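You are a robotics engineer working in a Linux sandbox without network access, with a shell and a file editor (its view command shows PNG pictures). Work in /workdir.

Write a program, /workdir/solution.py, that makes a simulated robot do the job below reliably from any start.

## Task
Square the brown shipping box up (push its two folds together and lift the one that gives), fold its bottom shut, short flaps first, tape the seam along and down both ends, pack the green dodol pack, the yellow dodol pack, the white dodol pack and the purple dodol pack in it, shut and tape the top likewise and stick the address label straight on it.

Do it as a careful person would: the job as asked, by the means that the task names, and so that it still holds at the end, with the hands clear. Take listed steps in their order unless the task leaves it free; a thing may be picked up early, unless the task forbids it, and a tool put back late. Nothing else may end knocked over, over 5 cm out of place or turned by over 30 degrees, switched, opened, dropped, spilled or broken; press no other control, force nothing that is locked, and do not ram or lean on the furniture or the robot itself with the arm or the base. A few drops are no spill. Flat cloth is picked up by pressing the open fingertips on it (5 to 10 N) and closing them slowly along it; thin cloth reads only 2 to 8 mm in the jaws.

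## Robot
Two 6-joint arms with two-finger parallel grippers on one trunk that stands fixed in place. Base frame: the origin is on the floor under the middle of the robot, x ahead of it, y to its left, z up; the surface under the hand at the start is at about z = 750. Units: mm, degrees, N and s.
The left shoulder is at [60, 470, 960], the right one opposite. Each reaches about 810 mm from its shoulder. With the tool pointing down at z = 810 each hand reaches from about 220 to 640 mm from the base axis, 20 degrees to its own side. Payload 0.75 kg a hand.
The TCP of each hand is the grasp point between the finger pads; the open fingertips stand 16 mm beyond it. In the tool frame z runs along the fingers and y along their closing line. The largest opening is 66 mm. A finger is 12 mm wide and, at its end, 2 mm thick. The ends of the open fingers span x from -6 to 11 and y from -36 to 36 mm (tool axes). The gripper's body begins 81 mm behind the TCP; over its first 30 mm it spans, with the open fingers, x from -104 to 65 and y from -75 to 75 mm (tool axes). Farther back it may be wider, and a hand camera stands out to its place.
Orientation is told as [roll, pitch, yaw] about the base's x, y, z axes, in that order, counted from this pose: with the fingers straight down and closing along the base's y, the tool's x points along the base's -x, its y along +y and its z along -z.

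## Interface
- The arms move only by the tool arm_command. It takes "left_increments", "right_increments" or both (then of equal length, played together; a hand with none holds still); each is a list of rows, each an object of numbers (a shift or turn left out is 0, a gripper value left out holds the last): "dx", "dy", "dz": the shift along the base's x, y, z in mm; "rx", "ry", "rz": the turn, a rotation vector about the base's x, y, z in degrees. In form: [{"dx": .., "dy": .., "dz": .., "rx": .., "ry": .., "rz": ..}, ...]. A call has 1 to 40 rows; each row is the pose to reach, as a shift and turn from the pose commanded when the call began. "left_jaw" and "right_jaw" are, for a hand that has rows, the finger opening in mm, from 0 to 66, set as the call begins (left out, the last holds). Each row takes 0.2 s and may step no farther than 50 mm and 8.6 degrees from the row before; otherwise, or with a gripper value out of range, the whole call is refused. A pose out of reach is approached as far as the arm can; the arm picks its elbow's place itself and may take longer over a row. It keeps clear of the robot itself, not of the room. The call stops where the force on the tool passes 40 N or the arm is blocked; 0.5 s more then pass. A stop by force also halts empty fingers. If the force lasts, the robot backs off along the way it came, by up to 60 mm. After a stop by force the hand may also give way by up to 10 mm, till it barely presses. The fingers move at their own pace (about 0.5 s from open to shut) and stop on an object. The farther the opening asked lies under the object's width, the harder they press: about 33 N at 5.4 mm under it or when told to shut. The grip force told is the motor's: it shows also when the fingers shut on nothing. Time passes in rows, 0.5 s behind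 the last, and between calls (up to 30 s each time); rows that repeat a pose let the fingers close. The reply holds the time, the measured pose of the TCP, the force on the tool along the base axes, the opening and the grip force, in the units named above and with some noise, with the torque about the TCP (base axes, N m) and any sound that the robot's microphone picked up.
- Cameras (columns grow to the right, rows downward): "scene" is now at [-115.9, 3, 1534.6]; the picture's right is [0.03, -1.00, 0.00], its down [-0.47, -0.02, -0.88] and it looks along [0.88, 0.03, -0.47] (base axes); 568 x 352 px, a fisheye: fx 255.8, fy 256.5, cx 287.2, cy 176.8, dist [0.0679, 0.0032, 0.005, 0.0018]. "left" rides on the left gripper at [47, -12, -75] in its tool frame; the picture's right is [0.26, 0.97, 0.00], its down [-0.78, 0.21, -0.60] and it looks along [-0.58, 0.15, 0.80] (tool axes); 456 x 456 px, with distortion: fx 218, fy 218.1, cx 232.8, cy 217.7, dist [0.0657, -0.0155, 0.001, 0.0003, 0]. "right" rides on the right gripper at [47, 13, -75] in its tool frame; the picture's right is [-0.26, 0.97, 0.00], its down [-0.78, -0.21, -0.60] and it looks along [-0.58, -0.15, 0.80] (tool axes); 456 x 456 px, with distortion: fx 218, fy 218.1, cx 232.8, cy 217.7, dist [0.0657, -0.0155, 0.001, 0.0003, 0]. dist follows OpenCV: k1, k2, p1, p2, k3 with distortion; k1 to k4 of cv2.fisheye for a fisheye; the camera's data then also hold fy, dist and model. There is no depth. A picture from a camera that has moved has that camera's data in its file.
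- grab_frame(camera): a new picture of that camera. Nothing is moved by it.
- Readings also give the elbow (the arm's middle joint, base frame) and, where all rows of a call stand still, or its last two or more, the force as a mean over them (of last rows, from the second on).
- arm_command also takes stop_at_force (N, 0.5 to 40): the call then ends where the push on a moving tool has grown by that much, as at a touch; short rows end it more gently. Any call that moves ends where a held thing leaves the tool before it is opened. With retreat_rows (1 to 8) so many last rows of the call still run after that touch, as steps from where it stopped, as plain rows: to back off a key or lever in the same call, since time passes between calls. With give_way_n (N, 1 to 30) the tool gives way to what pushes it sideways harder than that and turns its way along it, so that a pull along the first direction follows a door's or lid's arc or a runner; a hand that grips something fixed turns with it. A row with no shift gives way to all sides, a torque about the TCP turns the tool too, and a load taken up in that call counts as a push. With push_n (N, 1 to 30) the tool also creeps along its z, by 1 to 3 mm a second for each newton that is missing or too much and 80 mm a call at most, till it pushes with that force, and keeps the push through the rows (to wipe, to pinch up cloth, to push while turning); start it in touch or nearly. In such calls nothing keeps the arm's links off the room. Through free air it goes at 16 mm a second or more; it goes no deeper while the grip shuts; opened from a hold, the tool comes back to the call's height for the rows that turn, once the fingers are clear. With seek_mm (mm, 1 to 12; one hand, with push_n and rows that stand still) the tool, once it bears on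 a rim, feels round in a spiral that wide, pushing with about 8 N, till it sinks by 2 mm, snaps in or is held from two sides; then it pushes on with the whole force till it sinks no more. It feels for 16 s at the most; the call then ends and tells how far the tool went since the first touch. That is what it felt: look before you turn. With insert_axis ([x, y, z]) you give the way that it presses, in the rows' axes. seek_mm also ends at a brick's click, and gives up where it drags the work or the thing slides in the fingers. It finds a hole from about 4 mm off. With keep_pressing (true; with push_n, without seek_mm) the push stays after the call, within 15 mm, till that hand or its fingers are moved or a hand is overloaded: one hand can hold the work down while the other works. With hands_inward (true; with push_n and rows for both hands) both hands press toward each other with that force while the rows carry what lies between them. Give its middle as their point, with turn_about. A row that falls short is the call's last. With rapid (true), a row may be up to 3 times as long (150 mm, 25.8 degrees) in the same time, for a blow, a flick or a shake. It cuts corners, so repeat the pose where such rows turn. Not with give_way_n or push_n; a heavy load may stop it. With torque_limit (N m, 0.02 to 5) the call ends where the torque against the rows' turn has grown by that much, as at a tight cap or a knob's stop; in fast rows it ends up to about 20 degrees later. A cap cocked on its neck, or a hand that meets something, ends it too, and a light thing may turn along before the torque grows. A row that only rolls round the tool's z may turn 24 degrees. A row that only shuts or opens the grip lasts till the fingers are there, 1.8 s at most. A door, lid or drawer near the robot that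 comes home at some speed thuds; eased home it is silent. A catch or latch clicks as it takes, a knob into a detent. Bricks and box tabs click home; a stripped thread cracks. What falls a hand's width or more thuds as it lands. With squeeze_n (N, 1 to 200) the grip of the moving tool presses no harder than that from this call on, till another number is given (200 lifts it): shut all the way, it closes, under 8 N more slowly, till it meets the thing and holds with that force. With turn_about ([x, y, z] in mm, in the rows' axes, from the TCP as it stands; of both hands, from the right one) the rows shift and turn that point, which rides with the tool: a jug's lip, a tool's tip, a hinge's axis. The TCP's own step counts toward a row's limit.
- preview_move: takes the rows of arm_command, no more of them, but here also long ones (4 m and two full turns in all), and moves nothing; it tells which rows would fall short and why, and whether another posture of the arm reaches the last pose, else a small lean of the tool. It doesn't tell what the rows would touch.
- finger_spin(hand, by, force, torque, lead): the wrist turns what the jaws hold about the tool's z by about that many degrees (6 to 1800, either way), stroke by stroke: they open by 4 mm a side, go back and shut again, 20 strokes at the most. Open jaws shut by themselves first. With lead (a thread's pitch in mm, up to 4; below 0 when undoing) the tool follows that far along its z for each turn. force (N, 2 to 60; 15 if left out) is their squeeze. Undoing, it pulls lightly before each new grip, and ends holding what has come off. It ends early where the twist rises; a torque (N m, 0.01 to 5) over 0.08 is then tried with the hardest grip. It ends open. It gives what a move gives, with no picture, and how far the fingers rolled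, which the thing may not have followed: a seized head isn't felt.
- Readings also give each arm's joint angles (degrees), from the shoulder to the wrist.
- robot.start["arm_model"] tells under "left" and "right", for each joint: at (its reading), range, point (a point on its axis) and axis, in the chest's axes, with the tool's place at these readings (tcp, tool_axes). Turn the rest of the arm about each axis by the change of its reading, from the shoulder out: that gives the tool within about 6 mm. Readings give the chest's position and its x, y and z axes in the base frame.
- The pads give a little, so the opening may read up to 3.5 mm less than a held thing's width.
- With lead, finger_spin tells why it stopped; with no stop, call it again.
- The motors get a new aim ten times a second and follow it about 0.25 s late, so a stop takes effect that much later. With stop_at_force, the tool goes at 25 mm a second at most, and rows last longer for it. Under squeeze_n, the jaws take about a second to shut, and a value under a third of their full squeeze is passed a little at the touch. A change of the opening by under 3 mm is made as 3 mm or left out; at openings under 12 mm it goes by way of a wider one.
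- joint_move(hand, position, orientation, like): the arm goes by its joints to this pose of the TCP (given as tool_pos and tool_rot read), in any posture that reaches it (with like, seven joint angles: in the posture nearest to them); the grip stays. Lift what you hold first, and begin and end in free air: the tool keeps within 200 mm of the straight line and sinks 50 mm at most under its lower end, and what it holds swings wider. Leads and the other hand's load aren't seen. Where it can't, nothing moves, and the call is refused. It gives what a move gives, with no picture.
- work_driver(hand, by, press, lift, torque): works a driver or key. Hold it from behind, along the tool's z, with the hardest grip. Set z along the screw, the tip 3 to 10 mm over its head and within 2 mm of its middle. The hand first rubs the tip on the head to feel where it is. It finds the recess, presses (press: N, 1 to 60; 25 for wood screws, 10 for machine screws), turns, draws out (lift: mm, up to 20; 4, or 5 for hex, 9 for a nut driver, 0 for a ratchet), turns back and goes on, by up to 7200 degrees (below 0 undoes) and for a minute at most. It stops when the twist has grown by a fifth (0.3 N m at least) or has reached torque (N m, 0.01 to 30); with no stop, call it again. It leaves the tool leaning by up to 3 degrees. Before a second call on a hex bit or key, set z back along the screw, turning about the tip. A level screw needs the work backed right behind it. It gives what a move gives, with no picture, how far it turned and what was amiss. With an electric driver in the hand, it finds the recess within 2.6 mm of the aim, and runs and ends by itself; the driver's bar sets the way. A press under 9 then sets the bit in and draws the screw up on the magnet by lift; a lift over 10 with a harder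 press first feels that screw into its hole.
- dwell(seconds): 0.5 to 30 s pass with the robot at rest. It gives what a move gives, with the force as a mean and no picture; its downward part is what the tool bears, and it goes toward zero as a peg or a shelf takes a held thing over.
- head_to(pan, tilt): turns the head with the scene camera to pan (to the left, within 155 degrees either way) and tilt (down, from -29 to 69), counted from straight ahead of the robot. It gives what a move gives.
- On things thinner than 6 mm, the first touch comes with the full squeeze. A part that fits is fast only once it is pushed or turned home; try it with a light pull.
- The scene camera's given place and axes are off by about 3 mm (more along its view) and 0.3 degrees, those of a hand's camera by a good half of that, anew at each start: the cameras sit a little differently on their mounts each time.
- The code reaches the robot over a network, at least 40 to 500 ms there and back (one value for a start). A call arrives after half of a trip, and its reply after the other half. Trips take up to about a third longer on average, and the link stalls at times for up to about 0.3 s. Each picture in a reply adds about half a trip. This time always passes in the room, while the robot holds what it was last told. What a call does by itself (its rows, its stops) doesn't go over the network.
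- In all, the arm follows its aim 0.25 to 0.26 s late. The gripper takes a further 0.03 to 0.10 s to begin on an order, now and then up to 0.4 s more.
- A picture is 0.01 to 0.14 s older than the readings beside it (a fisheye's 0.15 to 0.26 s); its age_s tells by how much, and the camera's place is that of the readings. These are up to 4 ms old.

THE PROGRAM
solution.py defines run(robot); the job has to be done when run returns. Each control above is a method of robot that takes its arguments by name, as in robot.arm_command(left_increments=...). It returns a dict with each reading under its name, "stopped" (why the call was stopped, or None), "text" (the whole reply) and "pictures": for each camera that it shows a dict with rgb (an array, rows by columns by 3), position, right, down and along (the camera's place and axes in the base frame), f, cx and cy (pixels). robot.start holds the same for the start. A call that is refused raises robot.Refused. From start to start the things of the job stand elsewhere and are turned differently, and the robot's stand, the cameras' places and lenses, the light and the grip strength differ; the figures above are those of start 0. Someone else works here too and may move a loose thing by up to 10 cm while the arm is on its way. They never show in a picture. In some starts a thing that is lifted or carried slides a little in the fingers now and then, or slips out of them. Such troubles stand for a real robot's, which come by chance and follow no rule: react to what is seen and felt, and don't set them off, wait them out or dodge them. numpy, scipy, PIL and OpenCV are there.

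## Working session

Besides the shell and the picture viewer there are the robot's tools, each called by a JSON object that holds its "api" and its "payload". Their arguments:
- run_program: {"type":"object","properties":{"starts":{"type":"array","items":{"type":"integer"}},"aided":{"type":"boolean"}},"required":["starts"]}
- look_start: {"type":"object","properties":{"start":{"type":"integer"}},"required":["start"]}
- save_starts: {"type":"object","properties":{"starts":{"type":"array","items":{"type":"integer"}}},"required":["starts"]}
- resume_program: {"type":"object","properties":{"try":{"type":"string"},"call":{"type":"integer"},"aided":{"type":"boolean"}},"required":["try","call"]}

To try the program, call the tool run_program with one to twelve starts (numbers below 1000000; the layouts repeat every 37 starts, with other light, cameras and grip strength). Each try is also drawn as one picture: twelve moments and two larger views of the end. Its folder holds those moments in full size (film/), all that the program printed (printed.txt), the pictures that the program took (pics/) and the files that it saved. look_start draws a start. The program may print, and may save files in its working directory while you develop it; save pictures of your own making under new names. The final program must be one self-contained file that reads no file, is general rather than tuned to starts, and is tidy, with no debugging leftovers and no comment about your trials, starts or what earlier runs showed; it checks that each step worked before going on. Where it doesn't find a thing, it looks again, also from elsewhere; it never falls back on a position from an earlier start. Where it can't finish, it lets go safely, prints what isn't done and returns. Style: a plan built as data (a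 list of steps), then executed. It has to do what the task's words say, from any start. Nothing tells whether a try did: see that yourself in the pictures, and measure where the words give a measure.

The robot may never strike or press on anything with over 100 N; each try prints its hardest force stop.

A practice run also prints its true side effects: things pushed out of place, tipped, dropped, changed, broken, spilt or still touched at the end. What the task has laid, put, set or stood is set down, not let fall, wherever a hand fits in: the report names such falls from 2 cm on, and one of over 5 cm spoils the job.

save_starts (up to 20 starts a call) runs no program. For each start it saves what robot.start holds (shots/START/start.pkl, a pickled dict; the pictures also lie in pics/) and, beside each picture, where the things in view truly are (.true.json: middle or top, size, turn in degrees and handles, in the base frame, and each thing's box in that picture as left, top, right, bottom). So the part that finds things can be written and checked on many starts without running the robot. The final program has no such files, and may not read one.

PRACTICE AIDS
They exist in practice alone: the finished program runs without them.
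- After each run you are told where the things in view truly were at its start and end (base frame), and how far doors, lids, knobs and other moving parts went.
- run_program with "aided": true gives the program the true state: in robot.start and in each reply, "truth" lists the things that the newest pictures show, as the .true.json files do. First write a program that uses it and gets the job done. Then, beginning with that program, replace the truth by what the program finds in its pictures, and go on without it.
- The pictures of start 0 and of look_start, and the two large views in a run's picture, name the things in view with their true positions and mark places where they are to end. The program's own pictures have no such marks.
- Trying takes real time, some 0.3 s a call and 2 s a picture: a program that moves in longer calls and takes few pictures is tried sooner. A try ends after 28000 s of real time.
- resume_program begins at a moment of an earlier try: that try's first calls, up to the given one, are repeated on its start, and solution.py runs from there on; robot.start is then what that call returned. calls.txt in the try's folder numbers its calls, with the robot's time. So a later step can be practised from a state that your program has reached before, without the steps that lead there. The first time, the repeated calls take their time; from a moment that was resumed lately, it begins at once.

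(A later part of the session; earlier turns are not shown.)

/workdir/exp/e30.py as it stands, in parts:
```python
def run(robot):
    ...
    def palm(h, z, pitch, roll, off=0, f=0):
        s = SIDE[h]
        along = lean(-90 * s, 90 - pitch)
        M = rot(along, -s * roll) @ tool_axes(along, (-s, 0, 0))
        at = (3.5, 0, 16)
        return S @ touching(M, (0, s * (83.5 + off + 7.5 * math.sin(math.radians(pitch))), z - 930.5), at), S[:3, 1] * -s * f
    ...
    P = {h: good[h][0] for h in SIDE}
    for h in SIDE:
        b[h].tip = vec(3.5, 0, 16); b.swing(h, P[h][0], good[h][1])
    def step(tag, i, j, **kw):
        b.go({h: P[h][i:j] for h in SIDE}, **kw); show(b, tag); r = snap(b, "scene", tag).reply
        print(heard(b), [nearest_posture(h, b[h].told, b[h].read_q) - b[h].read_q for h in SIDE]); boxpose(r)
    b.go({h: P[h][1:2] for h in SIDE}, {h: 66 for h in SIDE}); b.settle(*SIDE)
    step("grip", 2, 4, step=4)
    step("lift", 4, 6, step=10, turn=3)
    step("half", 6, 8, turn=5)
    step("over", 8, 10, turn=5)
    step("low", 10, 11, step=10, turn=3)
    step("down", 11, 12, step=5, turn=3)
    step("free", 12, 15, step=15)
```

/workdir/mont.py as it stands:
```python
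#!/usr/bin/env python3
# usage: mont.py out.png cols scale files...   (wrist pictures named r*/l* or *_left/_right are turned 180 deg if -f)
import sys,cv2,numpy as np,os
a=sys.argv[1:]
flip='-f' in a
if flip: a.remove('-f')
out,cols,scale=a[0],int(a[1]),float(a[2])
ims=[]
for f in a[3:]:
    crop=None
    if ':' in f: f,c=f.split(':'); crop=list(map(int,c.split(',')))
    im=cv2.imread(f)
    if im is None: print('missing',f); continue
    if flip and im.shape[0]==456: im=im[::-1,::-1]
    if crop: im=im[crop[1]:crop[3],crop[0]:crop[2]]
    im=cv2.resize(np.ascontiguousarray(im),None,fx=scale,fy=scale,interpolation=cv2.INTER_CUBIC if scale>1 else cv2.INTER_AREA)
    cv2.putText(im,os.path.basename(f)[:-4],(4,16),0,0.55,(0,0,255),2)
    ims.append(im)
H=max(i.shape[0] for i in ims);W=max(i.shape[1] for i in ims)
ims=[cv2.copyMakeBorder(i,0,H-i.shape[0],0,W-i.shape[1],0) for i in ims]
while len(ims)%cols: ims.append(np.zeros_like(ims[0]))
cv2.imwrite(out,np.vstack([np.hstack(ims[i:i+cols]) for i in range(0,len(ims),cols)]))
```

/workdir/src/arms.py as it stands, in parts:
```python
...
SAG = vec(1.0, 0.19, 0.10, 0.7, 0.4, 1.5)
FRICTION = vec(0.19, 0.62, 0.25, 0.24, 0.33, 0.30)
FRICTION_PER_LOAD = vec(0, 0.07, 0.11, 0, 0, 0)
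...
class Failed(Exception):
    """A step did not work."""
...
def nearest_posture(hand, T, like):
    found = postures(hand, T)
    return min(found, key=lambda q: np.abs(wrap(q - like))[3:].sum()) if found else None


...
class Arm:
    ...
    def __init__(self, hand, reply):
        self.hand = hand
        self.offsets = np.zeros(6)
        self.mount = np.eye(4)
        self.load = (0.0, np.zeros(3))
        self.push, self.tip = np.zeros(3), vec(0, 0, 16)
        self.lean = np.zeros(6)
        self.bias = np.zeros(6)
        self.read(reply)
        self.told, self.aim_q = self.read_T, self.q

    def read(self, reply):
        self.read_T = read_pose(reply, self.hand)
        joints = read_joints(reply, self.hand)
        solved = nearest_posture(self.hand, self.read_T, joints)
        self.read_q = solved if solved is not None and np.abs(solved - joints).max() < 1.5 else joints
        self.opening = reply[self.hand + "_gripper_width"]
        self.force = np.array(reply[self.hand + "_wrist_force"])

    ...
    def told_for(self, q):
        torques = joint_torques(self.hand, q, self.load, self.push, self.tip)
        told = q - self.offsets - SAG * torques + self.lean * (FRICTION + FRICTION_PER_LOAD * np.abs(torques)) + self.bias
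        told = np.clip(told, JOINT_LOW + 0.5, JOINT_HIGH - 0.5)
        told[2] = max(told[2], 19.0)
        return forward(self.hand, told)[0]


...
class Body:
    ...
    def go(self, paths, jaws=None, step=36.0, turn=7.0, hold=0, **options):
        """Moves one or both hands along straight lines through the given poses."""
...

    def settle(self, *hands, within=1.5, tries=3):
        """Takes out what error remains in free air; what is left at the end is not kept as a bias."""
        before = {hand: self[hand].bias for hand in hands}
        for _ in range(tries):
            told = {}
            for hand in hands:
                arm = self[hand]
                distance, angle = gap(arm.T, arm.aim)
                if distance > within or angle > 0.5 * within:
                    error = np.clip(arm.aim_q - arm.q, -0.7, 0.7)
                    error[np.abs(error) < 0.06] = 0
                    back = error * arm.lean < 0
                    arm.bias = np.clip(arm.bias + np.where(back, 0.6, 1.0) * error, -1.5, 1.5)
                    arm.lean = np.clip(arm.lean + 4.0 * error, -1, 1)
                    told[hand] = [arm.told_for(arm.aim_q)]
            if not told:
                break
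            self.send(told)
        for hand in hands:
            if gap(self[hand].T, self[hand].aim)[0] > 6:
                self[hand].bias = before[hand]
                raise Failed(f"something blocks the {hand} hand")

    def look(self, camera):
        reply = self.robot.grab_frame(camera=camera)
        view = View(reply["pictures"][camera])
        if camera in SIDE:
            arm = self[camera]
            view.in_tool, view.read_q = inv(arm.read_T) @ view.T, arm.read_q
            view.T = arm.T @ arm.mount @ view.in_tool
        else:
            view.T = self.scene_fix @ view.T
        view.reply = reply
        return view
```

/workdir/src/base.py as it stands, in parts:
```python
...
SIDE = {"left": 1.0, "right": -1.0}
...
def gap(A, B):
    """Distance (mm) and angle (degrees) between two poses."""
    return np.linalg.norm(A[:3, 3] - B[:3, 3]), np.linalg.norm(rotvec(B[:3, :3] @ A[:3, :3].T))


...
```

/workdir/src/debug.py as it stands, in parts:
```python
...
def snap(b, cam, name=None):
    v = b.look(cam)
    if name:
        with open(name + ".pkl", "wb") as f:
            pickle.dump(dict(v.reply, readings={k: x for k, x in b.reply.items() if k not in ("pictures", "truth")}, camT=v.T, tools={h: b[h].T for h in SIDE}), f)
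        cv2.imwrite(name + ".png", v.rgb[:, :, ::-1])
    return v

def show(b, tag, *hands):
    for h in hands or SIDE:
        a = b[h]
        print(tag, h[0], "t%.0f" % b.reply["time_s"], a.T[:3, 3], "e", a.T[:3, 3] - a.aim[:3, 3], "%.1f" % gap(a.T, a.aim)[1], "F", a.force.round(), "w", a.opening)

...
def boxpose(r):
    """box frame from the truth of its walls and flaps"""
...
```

```bash
cd /workdir
python3 - <<'EOF'
s=open('src/arms.py').read()
old=s[s.index("    def settle("):s.index("    def look(")]
new='''    def settle(self, *hands):
        """After a move in free air: learns from what error remains, for the moves to come."""
        for hand in hands:
            arm = self[hand]
            if gap(arm.T, arm.aim)[0] > 12:
                raise Failed(f"something blocks the {hand} hand")
            error = np.clip(arm.aim_q - arm.q, -0.5, 0.5)
            arm.bias += 0.6 * error * [arm.lean < -0.8, arm.lean > 0.8]

'''
s=s.replace(old,new)
s=s.replace("self.bias = np.zeros(6)","self.bias = np.zeros((2, 6))")
s=s.replace("""        told = q - self.offsets - SAG * torques + self.lean * (FRICTION + FRICTION_PER_LOAD * np.abs(torques)) + self.bias
""","""        told = q - self.offsets - SAG * torques + self.lean * (FRICTION + FRICTION_PER_LOAD * np.abs(torques))
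        told += (self.bias[0] * (1 - self.lean) + self.bias[1] * (1 + self.lean)) / 2
""")
open('src/arms.py','w').write(s)
EOF
./mk.sh src/base.py src/cam.py src/boxmodel.py src/arms.py src/debug.py exp/e30.py; python3 dry.py runs/036_start26/s0.pkl 2>&1 | tail -1
```

```text
built
dry ok, t 755.2
```

{"api": "resume_program", "payload": {"try": "036_start26", "call": 236, "aided": true}}

```text
start 26: the program ran to its end; ended at 763 s after 24 calls; force stops 2, the hardest at 46 N; side effects: none; picture: runs/039_start26/film.png
truly, at the start (base frame, mm): brown shipping box middle [440.0, -97.0, 752.0], turned -90.0 degrees; green dodol pack middle [346.0, 207.0, 768.0], turned -170.0 degrees; brown shipping box inside top [398.0, -97.0, 833.0], turned -90.0 degrees; yellow dodol pack middle [330.0, 98.0, 768.0], turned 0.0 degrees; white dodol pack middle [467.0, 196.0, 768.0], turned -100.0 degrees; purple dodol pack middle [448.0, 98.0, 768.0], turned 6.0 degrees; address label middle [563.0, 158.0, 825.0], turned -90.0 degrees; brown shipping box left bottom flap middle [355.0, -67.0, 758.0], turned to 0.0 degrees (shut 90.0, open 0.0); brown shipping box front bottom flap middle [351.0, -97.0, 752.0], turned to 0.0 degrees (shut 90.0, open 0.0); brown shipping box left wall middle [440.0, -67.0, 758.0], turned to 2.0 degrees (shut 90.0, open 0.0); brown shipping box back bottom flap middle [351.0, -257.0, 761.0], turned to 0.0 degrees (shut 90.0, open 0.0); brown shipping box back wall middle [440.0, -257.0, 761.0], turned to 178.0 degrees (shut 90.0, open 0.0); brown shipping box left top flap middle [525.0, -67.0, 758.0], turned to 0.0 degrees (shut 90.0, open 0.0); brown shipping box front top flap middle [529.0, -97.0, 752.0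], turned to 0.0 degrees (shut 90.0, open 0.0); brown shipping box back top flap middle [529.0, -257.0, 761.0], turned to 0.0 degrees (shut 90.0, open 0.0); label feeder middle [601.0, 158.0, 787.0], turned -90.0 degrees
truly, at the end (base frame, mm): brown shipping box middle [436.0, 6.0, 879.0], turned 153.0 degrees; green dodol pack middle [346.0, 207.0, 768.0], turned -170.0 degrees; brown shipping box inside top [400.0, -67.0, 921.0], turned 153.0 degrees; yellow dodol pack middle [330.0, 98.0, 768.0], turned 0.0 degrees; white dodol pack middle [467.0, 196.0, 768.0], turned -100.0 degrees; purple dodol pack middle [449.0, 111.0, 768.0], turned 2.0 degrees; address label middle [563.0, 158.0, 825.0], turned -90.0 degrees; brown shipping box back bottom flap middle [381.0, -104.0, 927.0], turned to 90.6 degrees (shut 90.0, open 0.0); brown shipping box front bottom flap middle [418.0, -31.0, 927.0], turned to 90.5 degrees (shut 90.0, open 0.0); brown shipping box back wall middle [363.0, -141.0, 879.0], turned to 89.9 degrees (shut 90.0, open 0.0); brown shipping box right bottom flap middle [336.0, -35.0, 920.0], turned to 94.5 degrees (shut 90.0, open 0.0); brown shipping box left wall middle [499.0, -118.0, 879.0], turned to 90.1 degrees (shut 90.0, open 0.0); brown shipping box right wall middle [300.0, -17.0, 879.0], turned to 90.1 degrees (shut 90.0, open 0.0); brown shipping box front top flap middle [436.0, 6.0, 790.0], turned to -0.1 degrees (shut 90.0, open 0.0); brown shipping box back top flap middle [364.0, -140.0, 790.0], turned to 1.7 degrees (shut 90.0, open 0.0); brown shipping box right top flap middle [300.0, -17.0, 794.0], turned to 0.0 degrees (shut 90.0, open 0.0)
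truly, parts that move: brown shipping box left bottom flap turns from 90 (shut) to 0 (open) degrees: 0 at the start, 0 to 0 on the way, 0 at the end; brown shipping box front bottom flap turns from 90 (shut) to 0 (open) degrees: 0 at the start, 0 to 90.6 on the way, 90.5 at the end; brown shipping box left wall turns from 90 (shut) to 0 (open) degrees: 2 at the start, 2 to 90.1 on the way, 90.1 at the end; brown shipping box back bottom flap turns from 90 (shut) to 0 (open) degrees: 0 at the start, 0 to 90.6 on the way, 90.6 at the end; brown shipping box back wall turns from 90 (shut) to 0 (open) degrees: 178 at the start, 89.9 to 178 on the way, 89.9 at the end; brown shipping box left top flap turns from 90 (shut) to 0 (open) degrees: 0 at the start, 0 to 0 on the way, 0 at the end; brown shipping box front top flap turns from 90 (shut) to 0 (open) degrees: 0 at the start, -0.8 to 0.9 on the way, -0.1 at the end; brown shipping box back top flap turns from 90 (shut) to 0 (open) degrees: 0 at the start, 0 to 2.9 on the way, 1.7 at the end
 0.1, -0.7]), array([ 0.9, -0.3, -1.2,  0.3,  0.5, -0.1])]
box at [397.6 -55.5 879. ] x [0.92, -0.39, 0.0] z [0.0, -0.0, -1.0] n 10 err 0.6
lift l t738 [409.6  14.3 996.2] e [-27.1 -22.9  -0.3] 3.3 F [ 2. -2.  2.] w 66.0
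lift r t738 [ 354.3 -141.6  995.2] e [-4.9  4.5 -1.3] 0.8 F [3. 3. 4.] w 65.7
[] [array([-0.2, -0.3, -0.1,  0.5,  0.7, -0.1]), array([-0.1,  0.2,  0.2,  0.5,  1. , -0.5])]
box at [399.9 -66.8 879. ] x [0.89, -0.45, 0.0] z [0.0, -0.0, -1.0] n 10 err 0.4
half l t743 [ 413.2   13.6 1000.6] e [-26.8 -22.2   0.6] 3.7 F [-12.   6.   1.] w 66.0
half r t743 [ 356.5 -142.5  993.8] e [-6.   5.  -6.2] 1.5 F [-0. -0. -6.] w 65.7
[] [array([-0. , -0.7, -0.7,  0.3,  0. , -0.5]), array([ 0. , -1.7, -0.7,  0.4,  0.1, -0.6])]
box at [399.9 -66.8 879. ] x [0.89, -0.45, 0.0] z [0.0, -0.0, -1.0] n 10 err 0.4
over l t748 [ 409.5   16.1 1008.6] e [-27.3 -21.1   5.1] 3.7 F [12. -8. -4.] w 66.0
over r t748 [ 353.8 -139.9 1006.3] e [-5.4  6.2  2.8] 1.1 F [ 8.  4. -6.] w 65.7
[] [array([ 0. , -2.6,  0.1,  0.4,  0. , -0.4]), array([ 0.1, -1.5,  0.1,  0.3,  0.2, -0.4])]
box at [399.9 -66.8 879. ] x [0.89, -0.45, 0.0] z [0.0, -0.0, -1.0] n 10 err 0.4
low l t753 [411.9  -4.  945. ] e [-24.3 -39.8  61.7] 7.0 F [-4.  2. 34.] w 66.0
low r t753 [ 367.9 -119.6  945.1] e [ 8.1 25.2 61.8] 8.9 F [-3. -4. 40.] w 65.7
[] [array([ 0.2,  3.3,  0.8, -5.3, -0.9, -3.3]), array([ 0.2,  4.8,  1.7, -2.8, -2. , -0.7])]
box at [400.  -66.5 879. ] x [0.89, -0.45, 0.0] z [0.0, -0.0, -1.0] n 10 err 0.5
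stopped: stopped in row 3 (right hand): the force on the tool passed its limit at 46 N (the readings are from after the stop); the commanded pose is now the measured one
down l t757 [411.4  -5.4 946.4] e [-0.2 -0.1  0.5] 0.2 F [ 5. -4. -1.] w 66.0
down r t757 [ 368.9 -118.9  945.7] e [-0.3 -0.2  0. ] 0.2 F [-1. -1. -0.] w 65.7
[] [array([-0.1, -1.6, -0.5,  0.3,  0.1,  0.2]), array([ 0.1, -0.9, -0.3,  0.8,  0.1, -0.6])]
box at [399.  -68.5 879. ] x [0.89, -0.45, 0.0] z [0.0, -0.0, -1.0] n 10 err 0.5
stopped: stopped in row 6 (right hand): the force on the tool passed its limit at 41 N (the readings are from after the stop); the commanded pose is now the measured one
free l t762 [425.2   1.7 947.1] e [-0.4 -0.4  1. ] 0.2 F [-2.  1. -1.] w 66.0
free r t762 [ 375.3 -120.8  945.7] e [-0.7  0.1  0. ] 0.2 F [-2. -2. -0.] w 65.7
[] [array([-0.1, -1.6, -0.5,  0.3,  0.1,  0.1]), array([ 0. , -0.9, -0.3,  1.1,  0.2, -0.9])]
box at [399.6 -67.4 879. ] x [0.89, -0.45, 0.0] z [0.0, -0.0, -1.0] n 10 err 0.5
```

```bash
cd /workdir/runs/039_start26; grep -A3 "^grip l" printed.txt;  python3 ../../mont.py /workdir/v/a.png 2 3 grip.png:150,60,400,240 lift.png:150,60,400,240
```

```text
grip l t733 [436.3  37.6 859.3] e [-1.6 -2.5 -2.5] 0.7 F [-6. 24.  0.] w 66.0
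grip r t733 [ 356.9 -147.9  859.7] e [-1.2  1.1 -2.2] 0.5 F [ -8. -16.   5.] w 65.7
[] [array([ 3.2, -0.7, -0.5,  1.9,  0.1, -0.7]), array([ 0.9, -0.3, -1.2,  0.3,  0.5, -0.1])]
box at [397.6 -55.5 879. ] x [0.92, -0.39, 0.0] z [0.0, -0.0, -1.0] n 10 err 0.6
```

View /workdir/v/a.png

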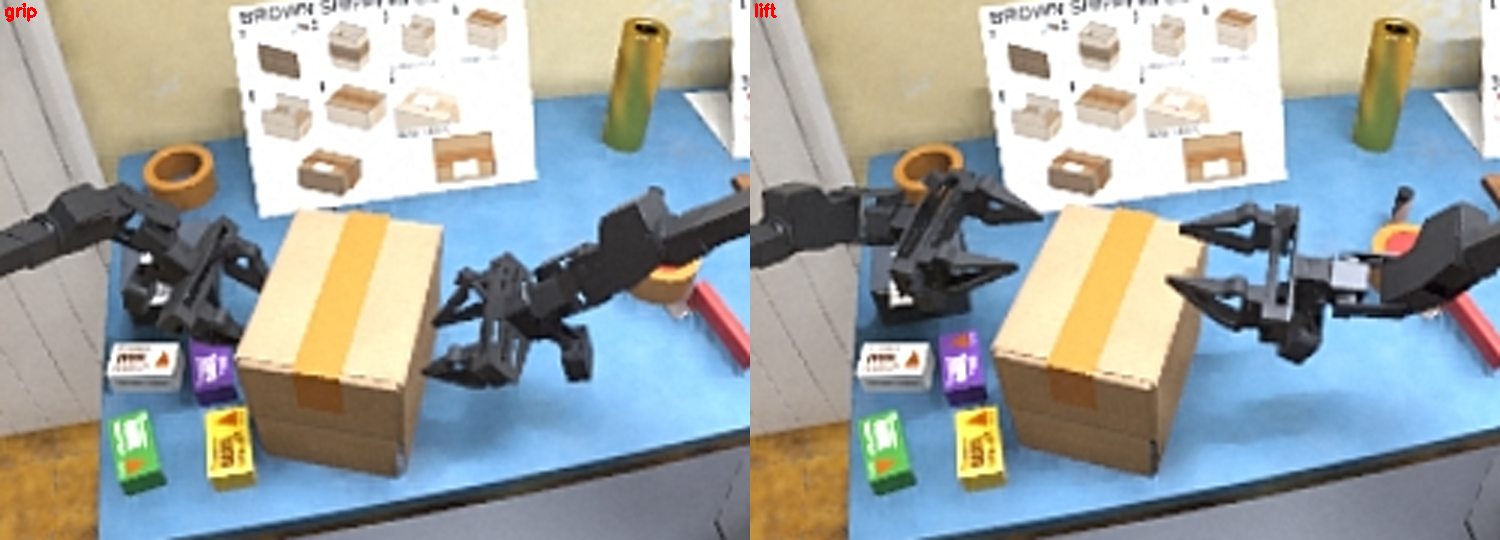

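```bash
cd /workdir; tail -26 runs/039_start26/calls.txt | head -12; python3 - <<'EOF'
s=open('exp/e30.py').read()
a=s.index('    step("lift"')
s=s[:a]+'''    for z in (859, 865, 875, 890):
        b.go({h: [palm(h, z, 45, 0, 0, F)] for h in SIDE}, step=5); show(b, "z%d" % z); boxpose(snap(b, "scene", "z%d" % z).reply)
        print([nearest_posture(h, b[h].told, b[h].read_q) - b[h].read_q for h in SIDE])
    snap(b, "left", "l"); snap(b, "right", "r")
'''
open('exp/e31.py','w').write(s)
EOF
./mk.sh src/base.py src/cam.py src/boxmodel.py src/arms.py src/debug.py exp/e31.py; python3 dry.py runs/036_start26/s0.pkl 2>&1 | tail -1
```

```text
235 720.4 s arm_command
236 720.7 s grab_frame
237 721.9 s joint_move
238 723.0 s joint_move
239 723.4 s grab_frame
240 726.8 s joint_move
241 729.0 s joint_move
242 730.7 s arm_command
243 732.8 s arm_command
244 733.1 s grab_frame
245 738.0 s arm_command
246 738.4 s grab_frame
built
dry ok, t 736.6
```

{"api": "resume_program", "payload": {"try": "036_start26", "call": 236, "aided": true}}

```text
start 26: the program ran to its end; ended at 743 s after 18 calls; force stops 0; side effects: order is still touched; order back is still touched; picture: runs/040_start26/film.png
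truly, at the start (base frame, mm): brown shipping box middle [440.0, -97.0, 752.0], turned -90.0 degrees; green dodol pack middle [346.0, 207.0, 768.0], turned -170.0 degrees; brown shipping box inside top [398.0, -97.0, 833.0], turned -90.0 degrees; yellow dodol pack middle [330.0, 98.0, 768.0], turned 0.0 degrees; white dodol pack middle [467.0, 196.0, 768.0], turned -100.0 degrees; purple dodol pack middle [448.0, 98.0, 768.0], turned 6.0 degrees; address label middle [563.0, 158.0, 825.0], turned -90.0 degrees; brown shipping box left bottom flap middle [355.0, -67.0, 758.0], turned to 0.0 degrees (shut 90.0, open 0.0); brown shipping box front bottom flap middle [351.0, -97.0, 752.0], turned to 0.0 degrees (shut 90.0, open 0.0); brown shipping box left wall middle [440.0, -67.0, 758.0], turned to 2.0 degrees (shut 90.0, open 0.0); brown shipping box back bottom flap middle [351.0, -257.0, 761.0], turned to 0.0 degrees (shut 90.0, open 0.0); brown shipping box back wall middle [440.0, -257.0, 761.0], turned to 178.0 degrees (shut 90.0, open 0.0); brown shipping box left top flap middle [525.0, -67.0, 758.0], turned to 0.0 degrees (shut 90.0, open 0.0); brown shipping box front top flap middle [529.0, -97.0, 752.0], turned to 0.0 degrees (shut 90.0, open 0.0); brown shipping box back top flap middle [529.0, -257.0, 761.0], turned to 0.0 degrees (shut 90.0, open 0.0); label feeder middle [601.0, 158.0, 787.0], turned -90.0 degrees
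truly, at the end (base frame, mm): brown shipping box middle [430.0, 19.0, 879.0], turned 157.0 degrees; green dodol pack middle [346.0, 207.0, 768.0], turned -170.0 degrees; brown shipping box inside top [397.0, -56.0, 921.0], turned 157.0 degrees; yellow dodol pack middle [330.0, 98.0, 768.0], turned 0.0 degrees; white dodol pack middle [467.0, 196.0, 768.0], turned -100.0 degrees; purple dodol pack middle [449.0, 111.0, 768.0], turned 2.0 degrees; address label middle [563.0, 158.0, 825.0], turned -90.0 degrees; brown shipping box back wall middle [366.0, -132.0, 879.0], turned to 89.9 degrees (shut 90.0, open 0.0); brown shipping box front bottom flap middle [414.0, -19.0, 927.0], turned to 90.5 degrees (shut 90.0, open 0.0); brown shipping box back bottom flap middle [382.0, -94.0, 927.0], turned to 90.6 degrees (shut 90.0, open 0.0); brown shipping box back top flap middle [366.0, -131.0, 790.0], turned to 0.7 degrees (shut 90.0, open 0.0); brown shipping box front top flap middle [429.0, 19.0, 790.0], turned to 0.3 degrees (shut 90.0, open 0.0); brown shipping box right bottom flap middle [332.0, -28.0, 920.0], turned to 94.4 degrees (shut 90.0, open 0.0); brown shipping box right wall middle [295.0, -13.0, 879.0], turned to 90.1 degrees (shut 90.0, open 0.0); brown shipping box right top flap middle [295.0, -12.0, 794.0], turned to 0.0 degrees (shut 90.0, open 0.0); label feeder middle [601.0, 158.0, 787.0], turned -90.0 degrees
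truly, parts that move: brown shipping box left bottom flap turns from 90 (shut) to 0 (open) degrees: 0 at the start, 0 to 0 on the way, 0 at the end; brown shipping box front bottom flap turns from 90 (shut) to 0 (open) degrees: 0 at the start, 0 to 90.5 on the way, 90.5 at the end; brown shipping box left wall turns from 90 (shut) to 0 (open) degrees: 2 at the start, 2 to 90.1 on the way, 90.1 at the end; brown shipping box back bottom flap turns from 90 (shut) to 0 (open) degrees: 0 at the start, 0 to 90.6 on the way, 90.6 at the end; brown shipping box back wall turns from 90 (shut) to 0 (open) degrees: 178 at the start, 89.9 to 178 on the way, 89.9 at the end; brown shipping box left top flap turns from 90 (shut) to 0 (open) degrees: 0 at the start, 0 to 0 on the way, 0 at the end; brown shipping box front top flap turns from 90 (shut) to 0 (open) degrees: 0 at the start, 0 to 0.3 on the way, 0.3 at the end; brown shipping box back top flap turns from 90 (shut) to 0 (open) degrees: 0 at the start, 0 to 0.9 on the way, 0.7 at the end
box at [398.  -54.5 879. ] x [0.92, -0.39, 0.0] z [0.0, 0.0, -1.0] n 9 err 0.2
left option 0 score 10 [  29.3   35.9   65.2 -134.   -77.7  -93.5] [  29.8   35.8   64.4 -134.1  -77.9   87.6] min|q5| 63
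right option 0 score 1 [  32.9   -9.5  130.7 -127.2  -29.9  -74.4] [  33.5   -9.2  129.4 -128.9  -30.2  107.9] min|q5| 20
left option 0 score 17 [29.3 35.9 65.2 46.  77.7 86.5] [ 29.8  35.8  64.4  45.9  77.9 -92.4] min|q5| 63
right option 0 score 12 [ 32.9  -9.5 130.7  52.8  29.9 105.6] [ 33.5  -9.2 129.4  51.1  30.2 -72.1] min|q5| 20
camera up 0.7071067811865475 0.7071067811865475
grip l t733 [436.9  37.3 860.2] e [-1.  -2.7 -1.6] 0.5 F [-6. 24.  1.] w 66.0
grip r t733 [ 356.8 -148.   860. ] e [-1.2  1.  -1.9] 0.4 F [ -7. -16.   4.] w 65.7
[] [array([ 3.3, -0.7, -0.6,  1.6,  0.2, -0.4]), array([ 0.9, -0.3, -1.2,  0.3,  0.4, -0.2])]
box at [397.7 -55.5 879. ] x [0.92, -0.39, 0.0] z [0.0, -0.0, -1.0] n 10 err 0.4
z859 l t735 [434.8  36.2 863. ] e [-3.2 -3.8 -4.8] 0.7 F [15. 10. -5.] w 66.0
z859 r t735 [ 355.6 -148.8  864.3] e [-2.4  0.1 -3.6] 0.9 F [ -6. -16.  -5.] w 65.7
box at [397.3 -56.4 879. ] x [0.92, -0.39, 0.0] z [0.0, -0.0, -1.0] n 10 err 0.4
[array([ 3. , -2.7, -0.8,  1.6,  0.6, -0.4]), array([ 0.9, -2.5, -1.3,  1.3,  0.4, -1.3])]
z865 l t737 [435.5  36.4 876.9] e [-2.5 -3.6  3. ] 0.8 F [10. 11. -6.] w 66.0
z865 r t737 [ 355.6 -148.8  870.5] e [-2.5  0.2 -3.3] 0.5 F [ -7. -15.  -5.] w 65.7
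box at [397.5 -56.5 879. ] x [0.92, -0.39, 0.0] z [0.0, -0.0, -1.0] n 10 err 0.5
[array([ 3. , -2.7, -0.8,  1.6,  0.6, -0.4]), array([ 0.9, -2.4, -1.5, -0.2,  0.3,  0.2])]
z875 l t739 [434.   36.6 885.4] e [-4.  -3.4  1.6] 0.8 F [ 5. 15. -5.] w 66.0
z875 r t739 [ 355.  -148.9  881.2] e [-3.   0.  -2.7] 0.4 F [ -7. -14.  -5.] w 65.7
box at [397.3 -56.7 879.4] x [0.92, -0.39, 0.0] z [0.0, 0.01, -1.0] n 10 err 0.7
[array([ 3. , -2.7, -1. ,  1.6,  0.6, -0.6]), array([ 0.8, -2.2, -1.7, -0.4,  0.4,  0.5])]
z890 l t741 [433.6  36.4 899.9] e [-4.4 -3.6  1.1] 0.8 F [ 3. 15. -6.] w 66.0
z890 r t741 [ 355.6 -149.2  895.9] e [-2.4 -0.3 -2.9] 0.5 F [ -6. -15.  -5.] w 65.7
box at [397.4 -56.8 879.3] x [0.92, -0.39, -0.0] z [0.0, 0.0, -1.0] n 10 err 0.7
[array([ 2.9, -2.8, -1. ,  1.6,  0.4, -0.6]), array([ 0.8, -2.2, -1.8, -0.6,  0.7,  0.6])]
```

```bash
cd /workdir; ls; wc -l src/*.py
```

```text
__pycache__
dev.py
dry.py
exp
mk.sh
mont.py
pics
runs
shots
solution.py
src
start0
v
  211 src/arms.py
  138 src/base.py
   57 src/boxmodel.py
   55 src/cam.py
  172 src/debug.py
   92 src/motion0.py
  725 total
```

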